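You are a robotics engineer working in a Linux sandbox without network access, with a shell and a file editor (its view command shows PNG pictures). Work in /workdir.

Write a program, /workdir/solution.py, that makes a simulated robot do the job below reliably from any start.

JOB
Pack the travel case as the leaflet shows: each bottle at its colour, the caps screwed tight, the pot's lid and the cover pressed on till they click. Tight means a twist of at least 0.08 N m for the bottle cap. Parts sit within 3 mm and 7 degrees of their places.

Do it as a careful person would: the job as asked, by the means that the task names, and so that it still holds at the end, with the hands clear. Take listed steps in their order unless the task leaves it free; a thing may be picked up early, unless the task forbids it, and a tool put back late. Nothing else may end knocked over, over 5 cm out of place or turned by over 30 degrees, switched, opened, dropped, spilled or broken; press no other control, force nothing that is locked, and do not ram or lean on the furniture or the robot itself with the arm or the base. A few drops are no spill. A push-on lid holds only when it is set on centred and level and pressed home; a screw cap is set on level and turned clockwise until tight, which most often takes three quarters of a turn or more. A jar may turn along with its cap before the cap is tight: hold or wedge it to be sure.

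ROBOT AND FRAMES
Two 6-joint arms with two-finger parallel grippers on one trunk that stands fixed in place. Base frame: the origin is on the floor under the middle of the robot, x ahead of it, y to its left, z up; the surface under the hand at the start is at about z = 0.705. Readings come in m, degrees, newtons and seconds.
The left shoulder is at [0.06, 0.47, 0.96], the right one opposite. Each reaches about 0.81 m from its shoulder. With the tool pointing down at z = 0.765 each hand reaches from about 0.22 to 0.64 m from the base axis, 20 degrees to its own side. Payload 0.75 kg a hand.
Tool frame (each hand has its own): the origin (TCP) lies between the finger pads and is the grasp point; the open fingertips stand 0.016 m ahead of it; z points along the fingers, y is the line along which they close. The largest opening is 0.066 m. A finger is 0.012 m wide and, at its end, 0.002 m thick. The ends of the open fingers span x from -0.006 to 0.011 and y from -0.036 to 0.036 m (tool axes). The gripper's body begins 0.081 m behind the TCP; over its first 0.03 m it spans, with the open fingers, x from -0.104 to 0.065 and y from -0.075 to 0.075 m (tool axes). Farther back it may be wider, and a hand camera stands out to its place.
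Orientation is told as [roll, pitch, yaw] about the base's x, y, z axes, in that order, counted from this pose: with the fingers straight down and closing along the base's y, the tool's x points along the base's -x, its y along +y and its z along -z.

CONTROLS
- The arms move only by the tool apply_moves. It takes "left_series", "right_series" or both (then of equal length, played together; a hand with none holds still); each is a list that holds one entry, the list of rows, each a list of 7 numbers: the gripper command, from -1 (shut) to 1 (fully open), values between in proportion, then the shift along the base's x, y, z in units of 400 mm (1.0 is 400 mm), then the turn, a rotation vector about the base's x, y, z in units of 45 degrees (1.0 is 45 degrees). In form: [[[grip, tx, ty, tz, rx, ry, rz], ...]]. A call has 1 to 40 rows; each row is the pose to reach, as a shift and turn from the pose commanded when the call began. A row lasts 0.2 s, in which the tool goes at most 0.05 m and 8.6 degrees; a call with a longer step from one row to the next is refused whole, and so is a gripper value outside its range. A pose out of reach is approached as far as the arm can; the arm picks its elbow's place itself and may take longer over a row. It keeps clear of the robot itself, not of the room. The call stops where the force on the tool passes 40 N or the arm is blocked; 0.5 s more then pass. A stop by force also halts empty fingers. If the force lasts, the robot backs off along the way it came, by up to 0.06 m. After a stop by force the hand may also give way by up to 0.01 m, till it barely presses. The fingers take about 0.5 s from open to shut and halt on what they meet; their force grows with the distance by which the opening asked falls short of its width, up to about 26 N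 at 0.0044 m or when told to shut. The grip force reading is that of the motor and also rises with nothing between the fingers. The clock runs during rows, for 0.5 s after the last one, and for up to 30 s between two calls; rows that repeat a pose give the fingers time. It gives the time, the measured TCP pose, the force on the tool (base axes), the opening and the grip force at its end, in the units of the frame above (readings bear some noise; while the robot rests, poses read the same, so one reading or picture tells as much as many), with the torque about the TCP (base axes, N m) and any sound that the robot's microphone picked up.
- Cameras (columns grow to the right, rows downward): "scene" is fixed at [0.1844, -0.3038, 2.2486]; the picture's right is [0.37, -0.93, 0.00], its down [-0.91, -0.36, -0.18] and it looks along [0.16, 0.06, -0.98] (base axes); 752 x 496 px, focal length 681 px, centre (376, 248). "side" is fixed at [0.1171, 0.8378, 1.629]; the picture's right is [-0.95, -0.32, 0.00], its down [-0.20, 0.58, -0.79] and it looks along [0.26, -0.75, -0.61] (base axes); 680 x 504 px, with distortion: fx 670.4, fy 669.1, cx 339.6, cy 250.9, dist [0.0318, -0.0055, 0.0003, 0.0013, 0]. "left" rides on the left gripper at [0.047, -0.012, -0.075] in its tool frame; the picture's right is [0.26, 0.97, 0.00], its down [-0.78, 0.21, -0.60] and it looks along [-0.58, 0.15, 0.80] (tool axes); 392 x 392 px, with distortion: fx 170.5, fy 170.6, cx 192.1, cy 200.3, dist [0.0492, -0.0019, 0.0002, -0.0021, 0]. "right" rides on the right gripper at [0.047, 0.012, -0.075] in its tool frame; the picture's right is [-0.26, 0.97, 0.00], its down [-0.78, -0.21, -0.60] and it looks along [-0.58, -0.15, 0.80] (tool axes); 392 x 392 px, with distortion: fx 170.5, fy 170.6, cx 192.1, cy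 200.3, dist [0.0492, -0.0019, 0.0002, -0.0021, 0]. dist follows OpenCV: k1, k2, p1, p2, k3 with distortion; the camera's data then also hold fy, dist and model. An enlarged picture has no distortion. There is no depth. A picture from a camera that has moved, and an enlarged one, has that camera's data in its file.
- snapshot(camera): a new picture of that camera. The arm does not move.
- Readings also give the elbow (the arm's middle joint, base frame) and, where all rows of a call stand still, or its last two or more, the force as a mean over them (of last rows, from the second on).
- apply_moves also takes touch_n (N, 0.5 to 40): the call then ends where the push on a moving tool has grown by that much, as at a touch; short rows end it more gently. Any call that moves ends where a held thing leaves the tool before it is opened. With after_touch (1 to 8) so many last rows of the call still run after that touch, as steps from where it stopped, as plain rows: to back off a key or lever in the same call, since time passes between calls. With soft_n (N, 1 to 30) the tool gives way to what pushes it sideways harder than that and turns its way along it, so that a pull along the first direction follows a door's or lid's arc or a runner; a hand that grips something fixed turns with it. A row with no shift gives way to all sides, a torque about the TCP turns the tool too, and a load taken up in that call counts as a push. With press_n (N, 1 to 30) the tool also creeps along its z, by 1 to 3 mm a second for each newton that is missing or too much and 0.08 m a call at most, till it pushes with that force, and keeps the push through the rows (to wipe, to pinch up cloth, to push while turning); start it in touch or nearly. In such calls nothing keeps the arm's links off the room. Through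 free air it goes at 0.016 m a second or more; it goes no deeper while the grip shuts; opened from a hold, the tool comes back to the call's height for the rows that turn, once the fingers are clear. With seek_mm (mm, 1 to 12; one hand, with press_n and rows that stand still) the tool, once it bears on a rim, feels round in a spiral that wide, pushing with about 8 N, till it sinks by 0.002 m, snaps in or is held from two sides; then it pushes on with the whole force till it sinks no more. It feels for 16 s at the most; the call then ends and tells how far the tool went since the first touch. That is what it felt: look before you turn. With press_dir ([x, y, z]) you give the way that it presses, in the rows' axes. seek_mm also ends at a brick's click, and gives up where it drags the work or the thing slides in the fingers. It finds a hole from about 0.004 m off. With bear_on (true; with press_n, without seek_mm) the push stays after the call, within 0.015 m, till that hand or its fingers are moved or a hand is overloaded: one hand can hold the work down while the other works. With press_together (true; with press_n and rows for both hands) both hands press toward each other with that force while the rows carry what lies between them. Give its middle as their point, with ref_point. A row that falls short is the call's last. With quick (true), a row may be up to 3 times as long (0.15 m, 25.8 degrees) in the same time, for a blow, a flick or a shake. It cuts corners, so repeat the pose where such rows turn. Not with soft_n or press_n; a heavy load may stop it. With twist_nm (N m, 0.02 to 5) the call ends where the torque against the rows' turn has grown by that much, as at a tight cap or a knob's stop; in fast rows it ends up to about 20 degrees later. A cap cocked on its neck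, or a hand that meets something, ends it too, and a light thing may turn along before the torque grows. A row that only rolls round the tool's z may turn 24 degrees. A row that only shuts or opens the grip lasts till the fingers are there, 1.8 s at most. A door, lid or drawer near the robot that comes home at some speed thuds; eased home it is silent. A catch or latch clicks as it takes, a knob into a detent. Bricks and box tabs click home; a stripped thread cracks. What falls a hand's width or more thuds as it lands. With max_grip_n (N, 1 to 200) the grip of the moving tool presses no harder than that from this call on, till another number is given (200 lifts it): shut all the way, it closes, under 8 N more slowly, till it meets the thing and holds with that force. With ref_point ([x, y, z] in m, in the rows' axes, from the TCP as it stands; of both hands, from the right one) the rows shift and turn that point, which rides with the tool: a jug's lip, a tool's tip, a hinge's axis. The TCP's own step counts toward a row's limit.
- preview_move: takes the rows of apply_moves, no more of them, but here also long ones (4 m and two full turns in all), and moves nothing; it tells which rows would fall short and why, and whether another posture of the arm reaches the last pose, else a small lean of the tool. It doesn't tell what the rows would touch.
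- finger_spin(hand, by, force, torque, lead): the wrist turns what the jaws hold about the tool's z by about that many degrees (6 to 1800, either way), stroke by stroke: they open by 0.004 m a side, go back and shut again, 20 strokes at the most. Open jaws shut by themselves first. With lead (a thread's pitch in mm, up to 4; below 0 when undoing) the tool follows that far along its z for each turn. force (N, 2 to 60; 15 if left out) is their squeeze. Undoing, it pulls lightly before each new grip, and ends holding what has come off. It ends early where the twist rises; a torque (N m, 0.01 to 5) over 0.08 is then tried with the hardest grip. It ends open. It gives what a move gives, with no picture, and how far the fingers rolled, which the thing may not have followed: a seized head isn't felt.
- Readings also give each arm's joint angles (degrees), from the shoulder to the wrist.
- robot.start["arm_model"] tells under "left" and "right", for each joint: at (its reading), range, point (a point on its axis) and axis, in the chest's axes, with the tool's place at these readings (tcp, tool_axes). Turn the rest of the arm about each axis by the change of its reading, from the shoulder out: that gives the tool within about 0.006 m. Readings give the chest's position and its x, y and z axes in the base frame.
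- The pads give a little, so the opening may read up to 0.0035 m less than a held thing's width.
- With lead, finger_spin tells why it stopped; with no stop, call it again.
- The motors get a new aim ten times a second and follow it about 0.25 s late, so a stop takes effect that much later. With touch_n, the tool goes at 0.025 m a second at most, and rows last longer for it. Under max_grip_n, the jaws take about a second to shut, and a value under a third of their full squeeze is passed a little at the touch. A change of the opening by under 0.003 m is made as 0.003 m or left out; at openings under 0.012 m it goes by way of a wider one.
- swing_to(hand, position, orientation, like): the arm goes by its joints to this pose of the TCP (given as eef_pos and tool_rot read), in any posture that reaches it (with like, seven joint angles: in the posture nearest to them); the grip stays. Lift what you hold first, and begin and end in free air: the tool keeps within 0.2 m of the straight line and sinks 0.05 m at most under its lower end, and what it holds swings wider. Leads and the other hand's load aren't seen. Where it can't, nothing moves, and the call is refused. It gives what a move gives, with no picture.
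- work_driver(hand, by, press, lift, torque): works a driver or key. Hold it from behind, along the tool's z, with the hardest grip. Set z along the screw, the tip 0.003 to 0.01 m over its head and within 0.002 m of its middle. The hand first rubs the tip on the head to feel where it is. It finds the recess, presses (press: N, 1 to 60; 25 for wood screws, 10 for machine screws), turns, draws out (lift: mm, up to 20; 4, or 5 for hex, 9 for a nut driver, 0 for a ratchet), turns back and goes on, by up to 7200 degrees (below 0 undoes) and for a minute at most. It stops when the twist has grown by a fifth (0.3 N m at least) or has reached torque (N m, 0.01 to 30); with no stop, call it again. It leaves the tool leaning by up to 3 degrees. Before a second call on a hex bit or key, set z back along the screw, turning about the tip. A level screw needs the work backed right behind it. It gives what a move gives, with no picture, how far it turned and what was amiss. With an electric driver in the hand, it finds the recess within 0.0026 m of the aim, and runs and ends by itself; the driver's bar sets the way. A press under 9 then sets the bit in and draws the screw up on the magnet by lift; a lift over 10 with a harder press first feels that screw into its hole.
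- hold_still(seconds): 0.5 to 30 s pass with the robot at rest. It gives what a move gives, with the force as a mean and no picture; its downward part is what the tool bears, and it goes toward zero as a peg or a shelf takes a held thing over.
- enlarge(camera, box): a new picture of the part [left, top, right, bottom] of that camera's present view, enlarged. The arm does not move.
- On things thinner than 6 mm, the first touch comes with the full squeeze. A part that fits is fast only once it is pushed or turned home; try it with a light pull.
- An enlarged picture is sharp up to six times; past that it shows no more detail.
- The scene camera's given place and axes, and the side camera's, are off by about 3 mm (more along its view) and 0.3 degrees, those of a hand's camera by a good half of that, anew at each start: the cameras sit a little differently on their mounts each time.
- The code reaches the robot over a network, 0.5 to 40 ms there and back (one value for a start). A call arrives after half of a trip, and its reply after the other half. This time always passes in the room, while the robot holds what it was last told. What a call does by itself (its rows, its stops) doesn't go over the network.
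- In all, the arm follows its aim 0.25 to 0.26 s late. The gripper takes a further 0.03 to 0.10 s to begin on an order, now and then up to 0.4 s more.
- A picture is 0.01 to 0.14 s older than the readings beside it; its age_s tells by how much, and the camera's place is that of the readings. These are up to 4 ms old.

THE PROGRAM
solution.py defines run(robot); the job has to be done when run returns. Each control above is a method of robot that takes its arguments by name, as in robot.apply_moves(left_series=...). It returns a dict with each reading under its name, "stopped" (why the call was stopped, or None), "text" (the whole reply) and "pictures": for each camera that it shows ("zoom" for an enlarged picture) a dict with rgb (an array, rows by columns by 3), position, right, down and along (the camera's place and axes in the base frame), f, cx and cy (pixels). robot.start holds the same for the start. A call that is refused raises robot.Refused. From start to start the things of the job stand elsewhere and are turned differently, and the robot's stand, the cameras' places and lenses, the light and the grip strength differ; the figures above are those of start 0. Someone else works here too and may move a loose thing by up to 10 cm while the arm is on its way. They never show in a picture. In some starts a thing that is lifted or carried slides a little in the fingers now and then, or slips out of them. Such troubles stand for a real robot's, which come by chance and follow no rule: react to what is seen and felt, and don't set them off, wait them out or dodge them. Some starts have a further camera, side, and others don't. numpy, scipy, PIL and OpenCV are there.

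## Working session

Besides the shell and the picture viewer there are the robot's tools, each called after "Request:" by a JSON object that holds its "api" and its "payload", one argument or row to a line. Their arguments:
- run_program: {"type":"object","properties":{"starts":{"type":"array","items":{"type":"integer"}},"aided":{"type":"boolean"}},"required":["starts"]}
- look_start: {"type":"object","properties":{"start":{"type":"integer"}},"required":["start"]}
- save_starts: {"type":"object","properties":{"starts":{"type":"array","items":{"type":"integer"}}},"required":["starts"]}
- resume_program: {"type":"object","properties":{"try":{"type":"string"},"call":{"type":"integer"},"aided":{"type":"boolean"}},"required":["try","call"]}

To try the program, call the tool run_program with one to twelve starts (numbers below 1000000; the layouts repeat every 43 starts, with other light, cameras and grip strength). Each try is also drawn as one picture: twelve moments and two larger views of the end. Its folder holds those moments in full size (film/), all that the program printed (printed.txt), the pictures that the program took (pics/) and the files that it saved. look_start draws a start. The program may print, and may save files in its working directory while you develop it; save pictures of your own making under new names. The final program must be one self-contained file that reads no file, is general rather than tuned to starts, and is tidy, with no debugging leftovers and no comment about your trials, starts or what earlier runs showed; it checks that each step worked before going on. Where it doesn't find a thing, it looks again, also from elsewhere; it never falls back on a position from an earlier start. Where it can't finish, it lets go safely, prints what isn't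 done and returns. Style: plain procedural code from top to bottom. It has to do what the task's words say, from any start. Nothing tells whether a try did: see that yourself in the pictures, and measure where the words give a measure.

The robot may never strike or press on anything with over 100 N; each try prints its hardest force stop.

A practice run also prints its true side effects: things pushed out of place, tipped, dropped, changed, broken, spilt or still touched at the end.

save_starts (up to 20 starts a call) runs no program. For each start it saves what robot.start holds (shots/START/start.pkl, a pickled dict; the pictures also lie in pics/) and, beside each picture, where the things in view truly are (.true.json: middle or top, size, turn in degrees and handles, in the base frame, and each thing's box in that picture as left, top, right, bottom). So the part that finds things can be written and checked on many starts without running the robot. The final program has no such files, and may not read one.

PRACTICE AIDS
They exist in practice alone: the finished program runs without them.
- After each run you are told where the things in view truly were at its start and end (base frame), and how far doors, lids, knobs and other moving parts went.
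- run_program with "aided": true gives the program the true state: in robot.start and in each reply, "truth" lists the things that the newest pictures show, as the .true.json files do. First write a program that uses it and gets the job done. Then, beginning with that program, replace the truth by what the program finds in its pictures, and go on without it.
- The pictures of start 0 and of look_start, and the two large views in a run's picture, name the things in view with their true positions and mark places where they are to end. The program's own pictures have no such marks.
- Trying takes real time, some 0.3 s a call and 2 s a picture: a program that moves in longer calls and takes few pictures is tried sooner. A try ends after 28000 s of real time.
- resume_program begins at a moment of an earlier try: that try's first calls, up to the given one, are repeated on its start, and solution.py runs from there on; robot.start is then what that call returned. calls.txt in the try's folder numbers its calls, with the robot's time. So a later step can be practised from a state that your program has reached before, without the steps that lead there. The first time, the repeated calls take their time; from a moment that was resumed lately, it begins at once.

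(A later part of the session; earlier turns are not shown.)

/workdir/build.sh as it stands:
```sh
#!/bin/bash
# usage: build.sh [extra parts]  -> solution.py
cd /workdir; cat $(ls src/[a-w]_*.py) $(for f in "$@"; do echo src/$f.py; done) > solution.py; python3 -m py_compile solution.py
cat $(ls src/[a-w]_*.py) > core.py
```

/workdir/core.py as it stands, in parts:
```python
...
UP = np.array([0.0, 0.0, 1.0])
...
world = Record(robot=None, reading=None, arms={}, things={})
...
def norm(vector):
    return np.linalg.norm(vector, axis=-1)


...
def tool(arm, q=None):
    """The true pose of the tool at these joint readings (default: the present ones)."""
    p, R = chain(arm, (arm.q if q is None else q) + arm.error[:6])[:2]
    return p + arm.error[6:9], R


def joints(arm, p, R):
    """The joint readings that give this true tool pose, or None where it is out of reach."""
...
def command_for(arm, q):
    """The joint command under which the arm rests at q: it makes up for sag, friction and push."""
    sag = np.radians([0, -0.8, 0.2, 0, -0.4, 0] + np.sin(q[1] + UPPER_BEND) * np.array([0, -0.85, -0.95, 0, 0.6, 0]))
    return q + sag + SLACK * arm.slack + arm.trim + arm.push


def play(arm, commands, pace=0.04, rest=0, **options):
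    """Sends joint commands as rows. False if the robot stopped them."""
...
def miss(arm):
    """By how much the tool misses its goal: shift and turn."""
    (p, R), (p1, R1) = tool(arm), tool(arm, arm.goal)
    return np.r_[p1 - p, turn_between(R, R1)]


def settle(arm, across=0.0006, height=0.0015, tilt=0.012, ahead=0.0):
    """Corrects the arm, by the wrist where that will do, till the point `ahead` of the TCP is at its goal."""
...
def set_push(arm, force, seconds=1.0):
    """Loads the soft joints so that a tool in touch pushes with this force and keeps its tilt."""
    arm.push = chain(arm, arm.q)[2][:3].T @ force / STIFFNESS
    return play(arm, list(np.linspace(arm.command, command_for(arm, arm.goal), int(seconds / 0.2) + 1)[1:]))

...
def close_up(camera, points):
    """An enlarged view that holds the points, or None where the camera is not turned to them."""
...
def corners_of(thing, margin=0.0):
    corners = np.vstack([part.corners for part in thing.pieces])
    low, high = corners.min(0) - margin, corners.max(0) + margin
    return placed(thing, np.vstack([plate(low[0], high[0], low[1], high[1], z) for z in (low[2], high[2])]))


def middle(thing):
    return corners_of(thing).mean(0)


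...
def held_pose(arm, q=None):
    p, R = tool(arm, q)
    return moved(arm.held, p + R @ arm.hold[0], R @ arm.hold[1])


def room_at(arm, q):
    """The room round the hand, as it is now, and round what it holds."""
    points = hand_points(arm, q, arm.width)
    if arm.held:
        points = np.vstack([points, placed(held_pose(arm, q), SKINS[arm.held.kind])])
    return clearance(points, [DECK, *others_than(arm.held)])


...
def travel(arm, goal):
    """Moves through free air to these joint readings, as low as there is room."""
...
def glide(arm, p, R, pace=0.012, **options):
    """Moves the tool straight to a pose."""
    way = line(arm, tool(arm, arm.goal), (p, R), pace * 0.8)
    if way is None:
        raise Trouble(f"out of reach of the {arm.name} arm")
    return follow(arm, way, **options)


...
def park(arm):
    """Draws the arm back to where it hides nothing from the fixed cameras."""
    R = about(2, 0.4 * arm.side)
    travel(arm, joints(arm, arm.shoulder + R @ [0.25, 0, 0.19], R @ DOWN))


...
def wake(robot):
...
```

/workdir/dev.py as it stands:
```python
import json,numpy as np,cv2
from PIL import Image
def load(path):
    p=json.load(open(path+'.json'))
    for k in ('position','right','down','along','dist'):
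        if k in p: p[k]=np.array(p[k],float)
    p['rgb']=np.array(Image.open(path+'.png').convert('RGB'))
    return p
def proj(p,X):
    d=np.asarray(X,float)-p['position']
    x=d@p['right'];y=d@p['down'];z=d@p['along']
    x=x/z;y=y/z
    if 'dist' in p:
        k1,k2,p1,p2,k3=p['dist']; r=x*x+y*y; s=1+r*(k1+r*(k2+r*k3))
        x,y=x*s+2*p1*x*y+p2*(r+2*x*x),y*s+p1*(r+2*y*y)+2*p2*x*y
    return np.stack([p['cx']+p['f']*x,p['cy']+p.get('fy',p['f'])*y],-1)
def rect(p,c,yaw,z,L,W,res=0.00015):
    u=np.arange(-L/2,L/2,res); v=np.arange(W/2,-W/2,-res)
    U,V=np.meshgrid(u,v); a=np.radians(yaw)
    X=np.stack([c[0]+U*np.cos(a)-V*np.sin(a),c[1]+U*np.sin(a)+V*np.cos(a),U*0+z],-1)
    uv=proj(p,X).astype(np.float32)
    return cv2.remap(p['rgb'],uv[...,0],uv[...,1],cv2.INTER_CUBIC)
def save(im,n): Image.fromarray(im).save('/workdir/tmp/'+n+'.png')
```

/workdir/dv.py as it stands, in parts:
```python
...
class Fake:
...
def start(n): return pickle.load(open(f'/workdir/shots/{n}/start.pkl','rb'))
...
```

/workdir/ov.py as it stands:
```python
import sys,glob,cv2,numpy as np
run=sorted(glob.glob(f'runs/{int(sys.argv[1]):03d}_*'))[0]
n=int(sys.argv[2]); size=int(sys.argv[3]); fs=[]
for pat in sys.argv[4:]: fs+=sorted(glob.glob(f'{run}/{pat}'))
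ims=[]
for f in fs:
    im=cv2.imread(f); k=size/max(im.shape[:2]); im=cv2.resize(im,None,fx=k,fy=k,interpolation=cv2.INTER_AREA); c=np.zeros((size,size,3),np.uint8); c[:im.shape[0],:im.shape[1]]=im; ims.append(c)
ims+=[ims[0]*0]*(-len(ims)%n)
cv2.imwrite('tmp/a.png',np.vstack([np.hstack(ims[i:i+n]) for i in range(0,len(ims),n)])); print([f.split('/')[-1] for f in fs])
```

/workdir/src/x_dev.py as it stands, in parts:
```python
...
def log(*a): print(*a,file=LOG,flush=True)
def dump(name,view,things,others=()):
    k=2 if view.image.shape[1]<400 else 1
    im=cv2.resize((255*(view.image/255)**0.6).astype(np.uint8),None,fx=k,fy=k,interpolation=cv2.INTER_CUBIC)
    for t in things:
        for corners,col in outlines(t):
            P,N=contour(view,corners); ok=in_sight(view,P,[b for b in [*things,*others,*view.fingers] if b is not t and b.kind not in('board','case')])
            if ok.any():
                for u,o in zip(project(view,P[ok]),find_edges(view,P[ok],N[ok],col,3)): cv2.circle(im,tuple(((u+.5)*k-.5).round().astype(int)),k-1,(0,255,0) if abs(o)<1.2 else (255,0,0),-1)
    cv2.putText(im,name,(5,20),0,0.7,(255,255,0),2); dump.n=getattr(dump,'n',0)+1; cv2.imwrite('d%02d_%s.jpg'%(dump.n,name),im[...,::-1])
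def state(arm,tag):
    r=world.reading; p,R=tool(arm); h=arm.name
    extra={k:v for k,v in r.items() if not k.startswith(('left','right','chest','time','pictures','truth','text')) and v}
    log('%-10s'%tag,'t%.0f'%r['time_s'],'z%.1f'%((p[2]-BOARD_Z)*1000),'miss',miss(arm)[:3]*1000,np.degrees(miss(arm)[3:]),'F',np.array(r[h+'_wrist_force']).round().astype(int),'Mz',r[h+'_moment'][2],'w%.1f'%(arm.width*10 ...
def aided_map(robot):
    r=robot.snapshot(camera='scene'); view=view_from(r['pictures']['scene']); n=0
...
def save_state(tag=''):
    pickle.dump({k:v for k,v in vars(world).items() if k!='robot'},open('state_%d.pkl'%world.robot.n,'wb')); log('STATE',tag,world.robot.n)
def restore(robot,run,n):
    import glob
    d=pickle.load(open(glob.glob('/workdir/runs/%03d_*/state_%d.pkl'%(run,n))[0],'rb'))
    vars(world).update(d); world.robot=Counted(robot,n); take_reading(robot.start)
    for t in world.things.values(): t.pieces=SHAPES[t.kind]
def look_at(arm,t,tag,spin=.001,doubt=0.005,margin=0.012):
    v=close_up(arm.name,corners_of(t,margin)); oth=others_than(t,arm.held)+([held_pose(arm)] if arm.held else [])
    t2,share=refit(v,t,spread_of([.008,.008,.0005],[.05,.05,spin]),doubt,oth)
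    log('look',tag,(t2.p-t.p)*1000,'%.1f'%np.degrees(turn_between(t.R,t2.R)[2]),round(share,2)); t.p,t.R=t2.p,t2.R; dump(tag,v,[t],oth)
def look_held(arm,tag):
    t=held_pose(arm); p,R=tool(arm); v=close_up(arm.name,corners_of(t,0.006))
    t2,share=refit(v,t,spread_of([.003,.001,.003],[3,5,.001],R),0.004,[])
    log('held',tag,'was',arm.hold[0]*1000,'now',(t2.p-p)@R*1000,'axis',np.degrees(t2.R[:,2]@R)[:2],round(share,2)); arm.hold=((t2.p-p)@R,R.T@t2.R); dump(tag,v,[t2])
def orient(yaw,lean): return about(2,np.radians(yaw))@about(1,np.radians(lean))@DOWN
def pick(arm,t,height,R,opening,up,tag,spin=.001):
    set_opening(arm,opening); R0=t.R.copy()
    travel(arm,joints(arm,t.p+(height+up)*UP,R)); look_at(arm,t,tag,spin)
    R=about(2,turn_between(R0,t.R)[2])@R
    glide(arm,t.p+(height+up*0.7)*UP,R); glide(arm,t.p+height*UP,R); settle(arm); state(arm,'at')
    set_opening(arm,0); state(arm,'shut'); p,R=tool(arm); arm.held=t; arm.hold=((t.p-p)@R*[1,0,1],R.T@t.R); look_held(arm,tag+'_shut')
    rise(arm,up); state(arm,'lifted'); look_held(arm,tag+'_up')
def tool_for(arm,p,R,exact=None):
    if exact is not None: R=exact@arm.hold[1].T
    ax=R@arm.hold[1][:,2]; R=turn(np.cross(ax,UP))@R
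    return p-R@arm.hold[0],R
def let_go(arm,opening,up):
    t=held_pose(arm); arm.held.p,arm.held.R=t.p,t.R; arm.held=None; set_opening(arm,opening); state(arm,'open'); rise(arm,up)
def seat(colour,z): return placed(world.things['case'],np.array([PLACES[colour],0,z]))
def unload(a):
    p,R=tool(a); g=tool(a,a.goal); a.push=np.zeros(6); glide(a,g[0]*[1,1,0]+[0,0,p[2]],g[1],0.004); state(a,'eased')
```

View /workdir/tmp/a.png

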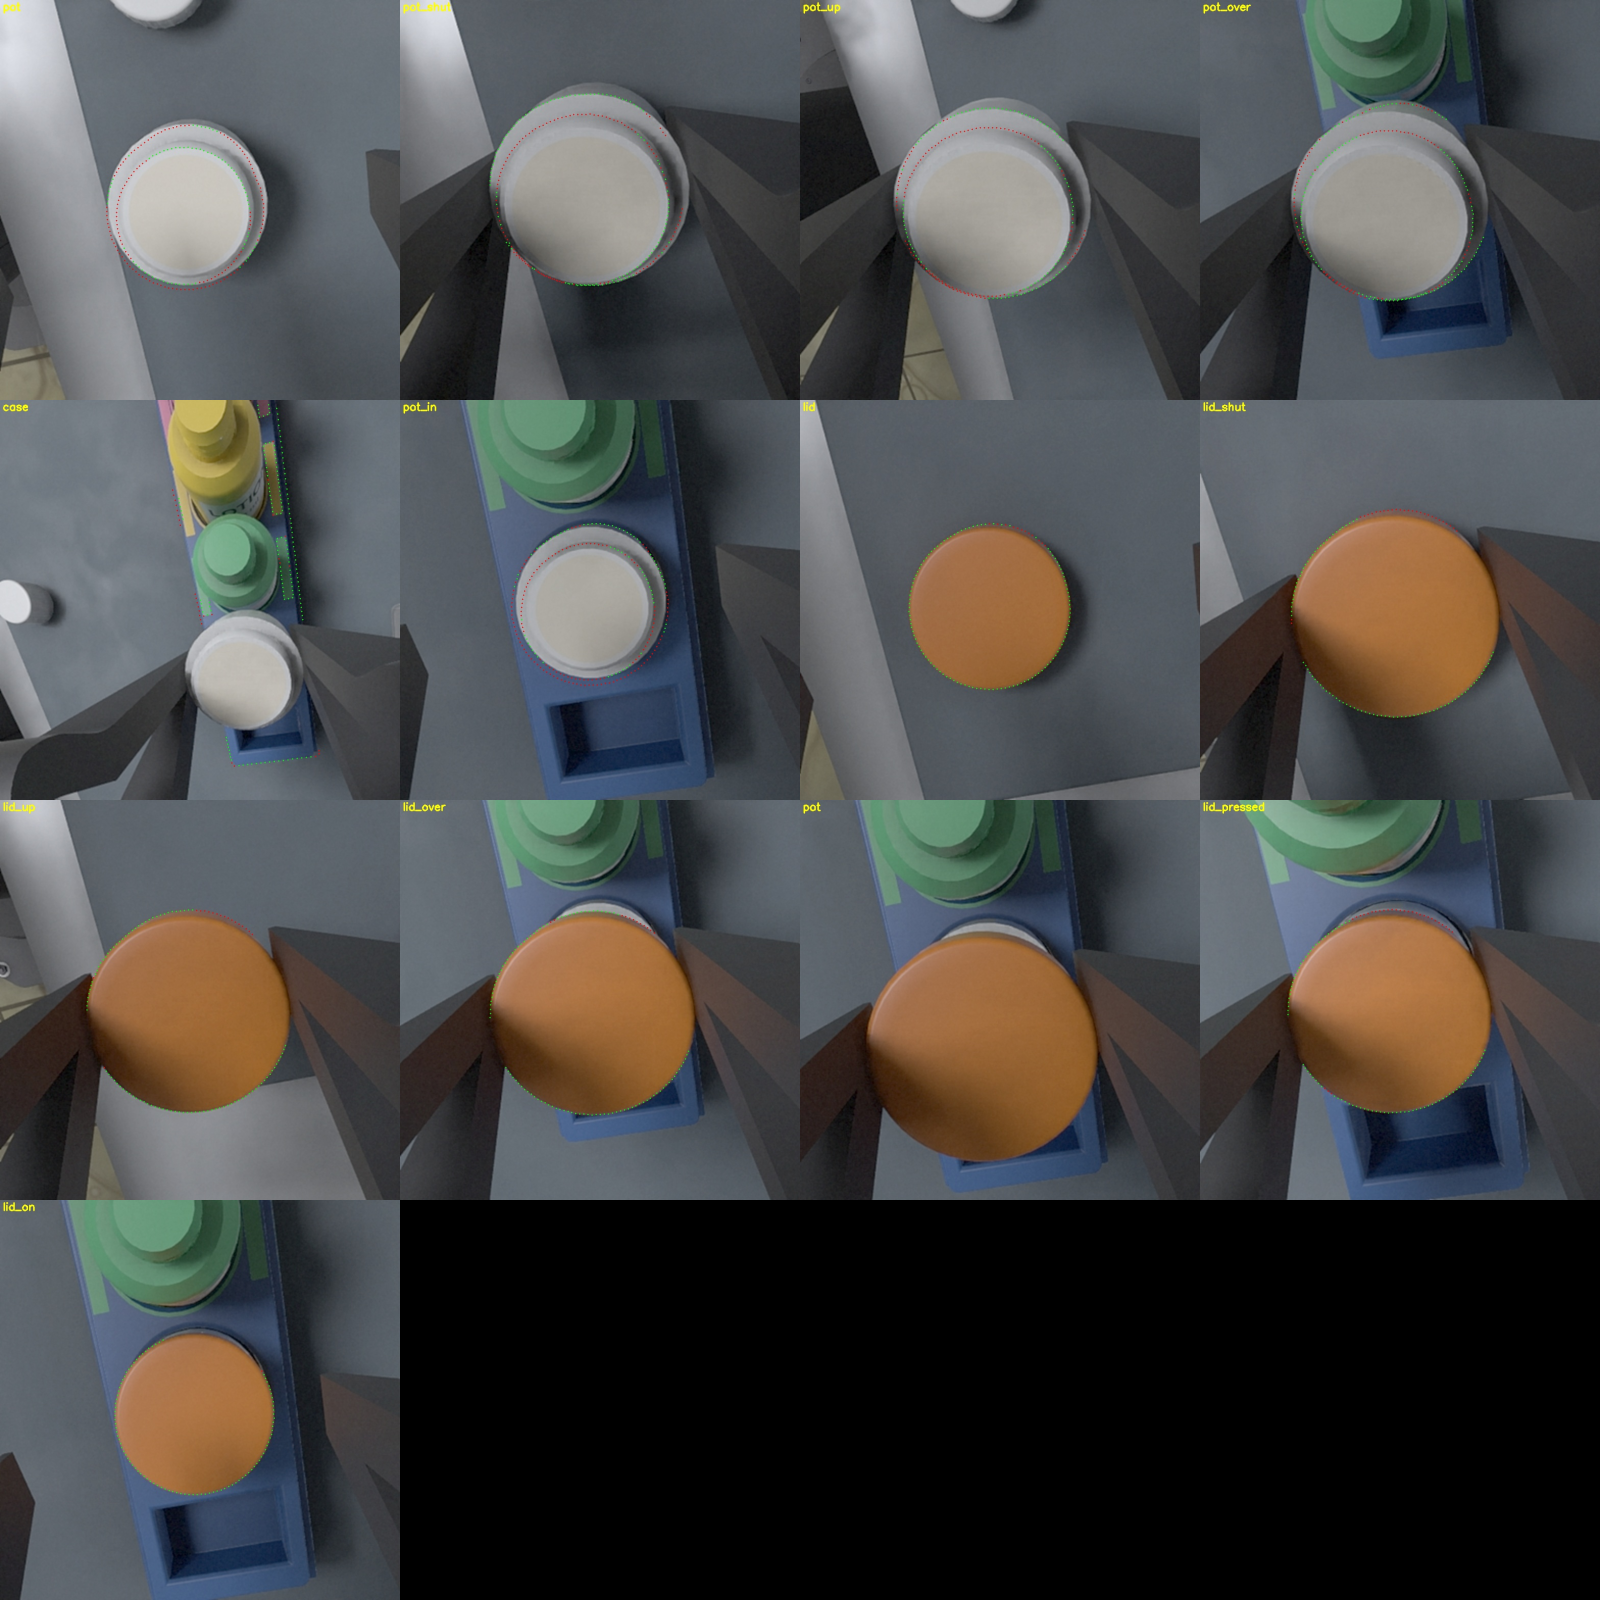

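```bash
cd /workdir
python3 - <<'E'
s=open('/workdir/src/x_dev.py').read()
s=s.replace("def dump(name,view,things,others=()):\n","def dump(name,view,things,others=()):\n    pickle.dump((Record(**{**vars(view),'image':view.image.astype(np.uint8)}),things,others),open('v%02d_%s.pkl'%(getattr(dump,'n',0)+1,name),'wb'))\n")
s=s.replace("if not k.startswith(('left','right','chest','time','pictures','truth','text')) and v}","if not k.startswith(('left','right','chest','time','pictures','truth','text','stops so','stopped in')) and v}")
s=s.replace(",[l for l in r['text'].split('\\n') if 'click' in l or 'sound' in l or 'heard' in l] or '')",")")
s=s.replace("    r=world.reading; p,R=tool(arm); h=arm.name\n","    r=world.reading; p,R=tool(arm); h=arm.name\n    print(arm.side,*arm.command,*arm.q,*r[h+'_wrist_force'],*r[h+'_moment'],file=open('k.txt','a'))\n")
open('/workdir/src/x_dev.py','w').write(s)
E
cat > src/x_exp7.py <<'E'
def run(robot):
    restore(robot,18,312); L=world.arms['left']; a=world.arms['right']; T=world.things
    yaw=lambda t: np.degrees(np.arctan2(t.R[1,0],t.R[0,0]))
    pick(a,T['soap'],0.055,orient(yaw(T['soap']),15),0.055,0.07,'soap',2); C=T['case']; R=orient(-90,15)
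    travel(a,joints(a,*tool_for(a,seat('purple',0.06),R,C.R))); look_held(a,'soap_over'); look_at(a,C,'case',1,0.005)
    glide(a,*tool_for(a,seat('purple',0.035),R,C.R)); settle(a,ahead=0.05); state(a,'over')
    for z in (0.030,0.026,0.022,0.016,0.010,0.004,0,-0.004):
        glide(a,*tool_for(a,seat('purple',z),R,C.R),0.004); state(a,'z%d'%(z*1000))
        if miss(a)[2]<-0.006: break
    log('foot',(held_pose(a).p-seat('purple',0))*1000); unload(a); let_go(a,0.05,0.07); look_at(a,T['soap'],'soap_in',2); save_state()
    V=T['cover']; pick(a,V,0.103,orient(yaw(V),20),0.04,0.04,'cover',1); save_state()
    travel(a,joints(a,*tool_for(a,C.p+0.11*UP,R,C.R))); look_held(a,'cover_over'); look_at(a,C,'case',1,0.005); save_state()
    glide(a,*tool_for(a,C.p+0.04*UP,R,C.R)); look_held(a,'cover_low'); glide(a,*tool_for(a,C.p+0.036*UP,R,C.R)); settle(a,ahead=0.09,tilt=0.005); state(a,'over'); dump('scene',close_up('scene',corners_of(held_pose(a),0.02)),[]); dump('side',close_up('side',corners_of(held_pose(a),0.02)),[]);save_state()
    for z in (0.032,0.028,0.024,0.020,0.016):
        glide(a,*tool_for(a,C.p+z*UP,R,C.R),0.004); state(a,'z%d'%(z*1000))
        if miss(a)[2]<-0.004: break
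    log('foot',(held_pose(a).p-C.p)*1000); save_state()
    for f in (2,4,6,8,10,12):
        set_push(a,-f*UP,0.4); state(a,'push%d'%f)
    look_held(a,'cover_pressed'); log('foot',(held_pose(a).p-C.p)*1000)
    for j in range(6):
        for d in (1,-1):
            c=command_for(a,a.goal)-a.push/2; c[j]+=d*np.radians([2,0.7,1,2,2,3][j]); play(a,[c]); state(a,'j%d'%j)
    unload(a); let_go(a,0.04,0.05); look_at(a,V,'cover_on',1); dump('side',close_up('side',corners_of(V,0.02)),[]); save_state()
E
./build.sh x_dev x_exp7
```

```text
(no output)
```

Request:
{"api": "resume_program", "payload": {
  "try": "018_start5",
  "call": 312
}}

```text
start 5: the program crashed; ended at 405 s after 47 calls; force stops 2, the hardest at 42 N; side effects: tc cover is still touched; picture: runs/019_start5/film.png
truly, at the start (base frame, m): travel case middle [0.409, 0.054, 0.726], turned -92.0 degrees; pink travel bottle middle [0.472, 0.282, 0.75], turned -65.0 degrees; yellow travel bottle middle [0.509, 0.203, 0.75], turned 26.0 degrees; green travel bottle middle [0.364, 0.224, 0.75], turned 73.0 degrees; travel cream pot middle [0.268, 0.024, 0.729], turned -130.0 degrees; guest soap middle [0.346, -0.175, 0.739], turned -120.0 degrees; bottle cap middle [0.273, 0.078, 0.72], turned 1.0 degrees; bottle cap middle [0.298, 0.202, 0.72], turned 61.0 degrees; bottle cap middle [0.273, 0.26, 0.72], turned 27.0 degrees; pot lid middle [0.267, -0.145, 0.717], turned 42.0 degrees; clear case cover middle [0.517, -0.085, 0.759], turned -92.0 degrees; travel kit board middle [0.404, 0.055, 0.708], turned -92.0 degrees; travel case leaflet middle [0.392, -0.458, 0.838], turned -110.0 degrees
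truly, at the end (base frame, m): travel case middle [0.413, 0.049, 0.726], turned -94.0 degrees; pink travel bottle middle [0.418, 0.129, 0.756], turned -161.0 degrees; yellow travel bottle middle [0.416, 0.09, 0.756], turned 25.0 degrees; green travel bottle middle [0.414, 0.052, 0.756], turned 71.0 degrees; travel cream pot middle [0.41, 0.011, 0.747], turned -132.0 degrees; guest soap middle [0.402, -0.03, 0.753], turned -94.0 degrees; bottle cap middle [0.273, 0.078, 0.72], turned 1.0 degrees; bottle cap middle [0.418, 0.129, 0.792], turned -21.0 degrees; bottle cap middle [0.273, 0.26, 0.72], turned 27.0 degrees; pot lid middle [0.41, 0.011, 0.764], turned 43.0 degrees; clear case cover middle [0.515, -0.084, 0.795], turned -92.0 degrees; travel kit board middle [0.404, 0.054, 0.708], turned -92.0 degrees; cotton wipe middle [0.69, -0.183, 0.707], its own corners [[0.649, -0.233, 0.706], [0.714, -0.24, 0.708], [0.73, -0.133, 0.706], [0.665, -0.126, 0.707]], 100% lying open; cotton wipe middle [0.726, -0.303, 0.726], its own corners [[0.731, -0.346, 0.724], [0.763, -0.288, 0.724], [0.764, -0.285, 0.726], [0.732, -0.343, 0.727]], 57% lying open; cotton wipe middle [0.722, -0.301, 0.721], its own corners [[0.717, -0.259, 0.721], [0.685, -0.317, 0.72], [0.684, -0.319, 0.722], [0.716, -0.261, 0.724]], 57% lying open; cotton wipe middle [0.725, -0.304, 0.715], its own corners [[0.731, -0.346, 0.714], [0.762, -0.288, 0.713], [0.763, -0.286, 0.716], [0.732, -0.344, 0.716]], 57% lying open
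Traceback (most recent call last):
  File "solution.py", line 827, in run
    travel(a,joints(a,*tool_for(a,C.p+0.11*UP,R,C.R))); look_held(a,'cover_over'); look_at(a,C,'case',1,0.005); save_state()
    ~~~~~~^^^^^^^^^^^^^^^^^^^^^^^^^^^^^^^^^^^^^^^^^^^^
  File "solution.py", line 660, in travel
    needed = min(0.018, room_at(arm, start) - 0.002, room_at(arm, goal) - 0.002)
                                                     ~~~~~~~^^^^^^^^^^^
  File "solution.py", line 635, in room_at
    points = hand_points(arm, q, arm.width)
  File "solution.py", line 610, in hand_points
    places = chain(arm, q)[3]
             ~~~~~^^^^^^^^
  File "solution.py", line 51, in chain
    A = about(2, q[0])
                 ~^^^
TypeError: 'NoneType' object is not subscriptable
```

```bash
cd /workdir; cat runs/019_start5/log.txt; python3 ov.py 19 4 400 'd0[1256789]*' 'd1*'
```

```text
look soap [-0.5  0.2 -1.5] -0.2 0.68
at         t374 z52.4 miss [-0.1  0.2  1.2] [ 0.1 -0.1  0.1] F [-3 -2  3] Mz 0.13 w55.4 g0 
shut       t376 z53.5 miss [-1.3 -1.   0.1] [-0.2 -0.1  0.2] F [-4 -3  1] Mz -0.02 w34.8 g33 
held soap_shut was [-15.8  -0.   52.6] now [-16.2  -0.1  57. ] axis [13.6 -0.6] 0.96
lifted     t378 z123.6 miss [-0.9  0.4 -0.1] [-0.5  0.2  0.5] F [ 0 -1 -6] Mz -0.03 w34.8 g33 
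held soap_up was [-16.2  -0.1  57. ] now [-15.7   0.6  56.2] axis [14.  -0.6] 0.97
held soap_over was [-15.7   0.6  56.2] now [-16.2  -0.1  57.5] axis [13.5 -0.8] 0.93
look case [ 0.4  0.  -0. ] -0.1 0.71
over       t386 z95.8 miss [-0.7  0.1 -0.4] [ 0.1 -0.3 -0.1] F [-5 -4  1] Mz 0.04 w34.8 g33 
z30        t388 z92.6 miss [-1.6 -0.3 -2.2] [-0.1 -0.2  0.3] F [2 2 3] Mz 0.03 w34.8 g34 
z26        t388 z87.5 miss [-0.7  0.7 -1.1] [ 0.  -0.3  0.3] F [-2 -2  2] Mz 0.03 w34.8 g33 
z22        t389 z84.4 miss [-1.4  0.3 -2.1] [-0.1 -0.1  0.4] F [3 1 3] Mz 0.08 w34.8 g33 
z16        t390 z83.2 miss [-2.3 -0.7 -6.8] [-0.4  0.2  0.2] F [1 0 8] Mz 0.04 w34.8 g33 
foot [ 2.5  1.1 22.8]
eased      t392 z84.2 miss [-2.6 -0.1 -1. ] [-0.1  0.   0.6] F [ 3  2 -4] Mz -0.04 w34.8 g33 
open       t393 z84.8 miss [-2.4 -0.3 -1.6] [-0.2 -0.1  0.7] F [ 5  6 -4] Mz 0.03 w49.9 g0 
look soap_in [ 0.5 -2.9  0. ] 1.8 0.29
STATE  349
look cover [-0.5 -2.3 -0.7] 0.5 0.62
at         t402 z102.1 miss [-0.   0.6  0.2] [-0.2  0.4 -0.2] F [2 1 3] Mz 0.1 w39.8 g0 
shut       t403 z100.1 miss [1.  0.6 2.2] [-0.  -0.1 -0.2] F [-8 -6  3] Mz -0.08 w13.3 g33 
held cover_shut was [-33.9   0.   94.9] now [-28.   -0.   99.2] axis [16.9  0.4] 0.74
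lifted     t405 z135.8 miss [2.1 0.3 6.5] [ 0.3 -0.3  0.1] F [ 1  0 -7] Mz -0.03 w13.3 g33 
held cover_up was [-28.   -0.   99.2] now [-23.6  -0.5 103. ] axis [14.1  1. ] 0.8
STATE  359
['d01_soap.jpg', 'd02_soap_shut.jpg', 'd05_case.jpg', 'd06_soap_in.jpg', 'd07_cover.jpg', 'd08_cover_shut.jpg', 'd09_cover_up.jpg']
```

View /workdir/tmp/a.png

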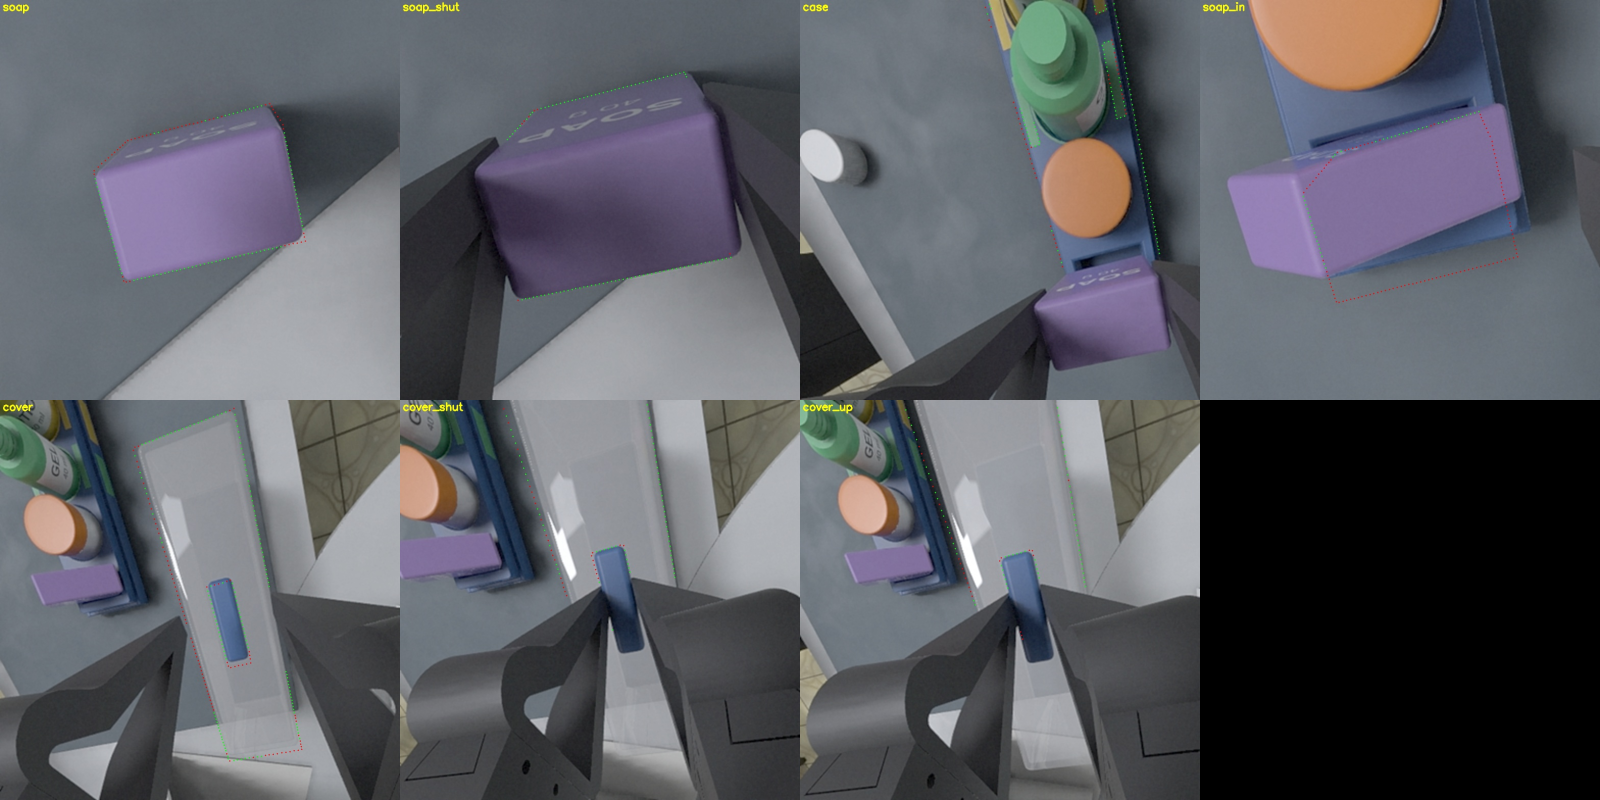

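```bash
cd /workdir; grep -n " 69\.\| 70\.\| 71\." runs/015_start5/calls.txt; python3 - <<'E'
from dv import *
wake(Fake(start(5))); cams=world.cameras
arms,things=pickle.load(open('runs/015_start5/state_69.pkl','rb'))
for n in ('left','right'): cams[n].arm=arms[n]
n=[int(l.split()[0]) for l in open('runs/015_start5/calls.txt') if l.split()[1]=='69.5'][-1]; print(n)
pickle.dump(dict(arms=arms,things=things,cameras=cams,reading=None),open('runs/015_start5/state_%d.pkl'%n,'wb'))
E
```

```text
45:45 69.5 s apply_moves
46:46 69.5 s snapshot
47:47 71.1 s apply_moves
46
```

```bash
cd /workdir; cat > src/x_exp8.py <<'E'
def views_of(a,name,dist,specs):
    t=world.things[name]; n=0
    for yaw,lean in specs:
        R=orient(yaw,lean); cam=world.cameras[a.name]; along=R@cam.mount[1][:,2]; dn=R@cam.mount[1][:,1]
        d=along-0.25*dn; d/=norm(d)
        p=middle(t)-dist*d-R@cam.mount[0]; q=joints(a,p,R)
        if q is None or room_at(a,q)<0.015: continue
        try: travel(a,q)
        except Trouble as e: log(e); continue
        dump(name,close_up(a.name,corners_of(t,0.006)),[]); n+=1
    log(name,n)
def run(robot):
    restore(robot,15,46); L=world.arms['left']; Rr=world.arms['right']; T=world.things
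    S=[(-90,0),(-90,-30),(-20,-25),(30,0),(-160,20),(-140,-20)]
    for name,d in (('green',0.15),('cap2',0.13),('pot',0.14),('case',0.19)): views_of(L,name,d,S)
    park(L)
    S=[(90,0),(90,-30),(20,-25),(-30,0),(160,20),(140,-20),(0,-35)]
    for name,d in (('lid',0.13),('soap',0.14),('cover',0.19)): views_of(Rr,name,d,S)
    park(Rr)
E
./build.sh x_dev x_exp8
```

```text
(no output)
```

Request:
{"api": "resume_program", "payload": {
  "try": "015_start5",
  "call": 46
}}

```text
start 5: the program ran to its end; ended at 242 s after 62 calls; force stops 0; side effects: none; picture: runs/020_start5/film.png
truly, at the start (base frame, m): travel case middle [0.409, 0.054, 0.726], turned -92.0 degrees; pink travel bottle middle [0.472, 0.282, 0.75], turned -65.0 degrees; yellow travel bottle middle [0.509, 0.203, 0.75], turned 26.0 degrees; green travel bottle middle [0.364, 0.224, 0.75], turned 73.0 degrees; travel cream pot middle [0.268, 0.024, 0.729], turned -130.0 degrees; guest soap middle [0.346, -0.175, 0.739], turned -120.0 degrees; bottle cap middle [0.273, 0.078, 0.72], turned 1.0 degrees; bottle cap middle [0.298, 0.202, 0.72], turned 61.0 degrees; bottle cap middle [0.273, 0.26, 0.72], turned 27.0 degrees; pot lid middle [0.267, -0.145, 0.717], turned 42.0 degrees; clear case cover middle [0.517, -0.085, 0.759], turned -92.0 degrees; travel kit board middle [0.404, 0.055, 0.708], turned -92.0 degrees; travel case leaflet middle [0.392, -0.458, 0.838], turned -110.0 degrees
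truly, at the end (base frame, m): travel case middle [0.409, 0.054, 0.726], turned -92.0 degrees; pink travel bottle middle [0.472, 0.282, 0.75], turned -65.0 degrees; yellow travel bottle middle [0.509, 0.203, 0.75], turned 26.0 degrees; green travel bottle middle [0.364, 0.224, 0.75], turned 73.0 degrees; travel cream pot middle [0.268, 0.024, 0.729], turned -130.0 degrees; guest soap middle [0.346, -0.175, 0.739], turned -120.0 degrees; bottle cap middle [0.273, 0.078, 0.72], turned 1.0 degrees; bottle cap middle [0.298, 0.202, 0.72], turned 61.0 degrees; bottle cap middle [0.273, 0.26, 0.72], turned 27.0 degrees; pot lid middle [0.267, -0.145, 0.717], turned 42.0 degrees; clear case cover middle [0.517, -0.085, 0.759], turned -92.0 degrees; travel case leaflet middle [0.392, -0.458, 0.838], turned -110.0 degrees
```

```bash
cd /workdir; cat runs/020_start5/log.txt; python3 ov.py 20 4 480 'd*cover*' 'd*case*'
```

```text
green 6
cap2 1
pot 4
case 6
lid 2
soap 5
cover 4
['d25_cover.jpg', 'd26_cover.jpg', 'd27_cover.jpg', 'd28_cover.jpg', 'd12_case.jpg', 'd13_case.jpg', 'd14_case.jpg', 'd15_case.jpg', 'd16_case.jpg', 'd17_case.jpg']
```

View /workdir/tmp/a.png

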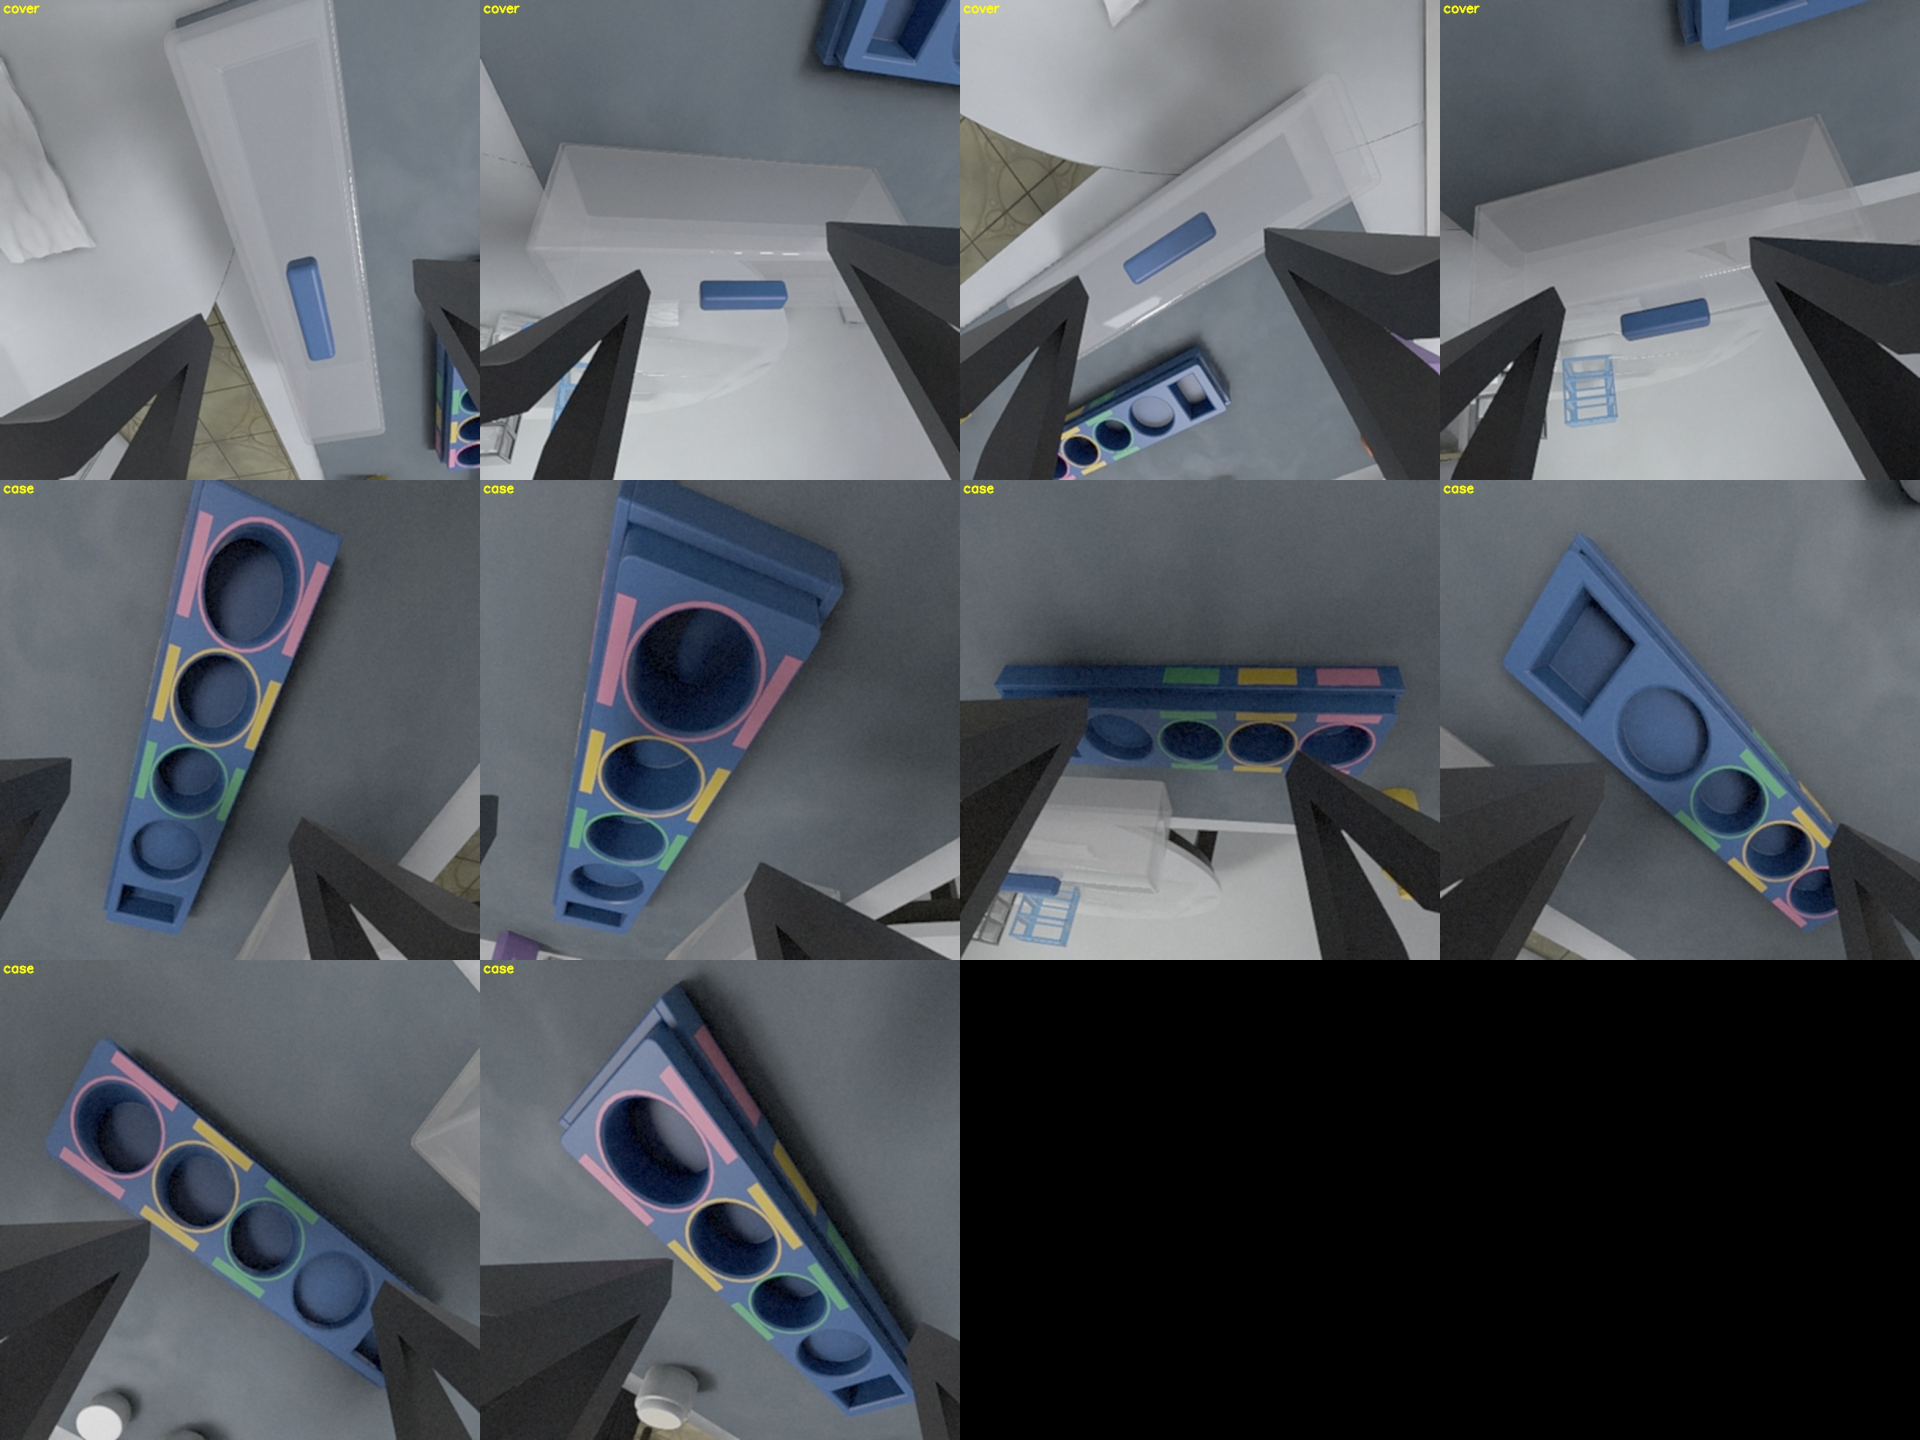

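```bash
cd /workdir; python3 ov.py 20 5 380 'd0[1236]*' 'd*cap*' 'd*pot*' 'd*lid*' 'd2[0-3]*soap*'
```

```text
['d01_green.jpg', 'd02_green.jpg', 'd03_green.jpg', 'd06_green.jpg', 'd07_cap2.jpg', 'd08_pot.jpg', 'd09_pot.jpg', 'd10_pot.jpg', 'd11_pot.jpg', 'd18_lid.jpg', 'd19_lid.jpg', 'd20_soap.jpg', 'd21_soap.jpg', 'd22_soap.jpg', 'd23_soap.jpg']
```

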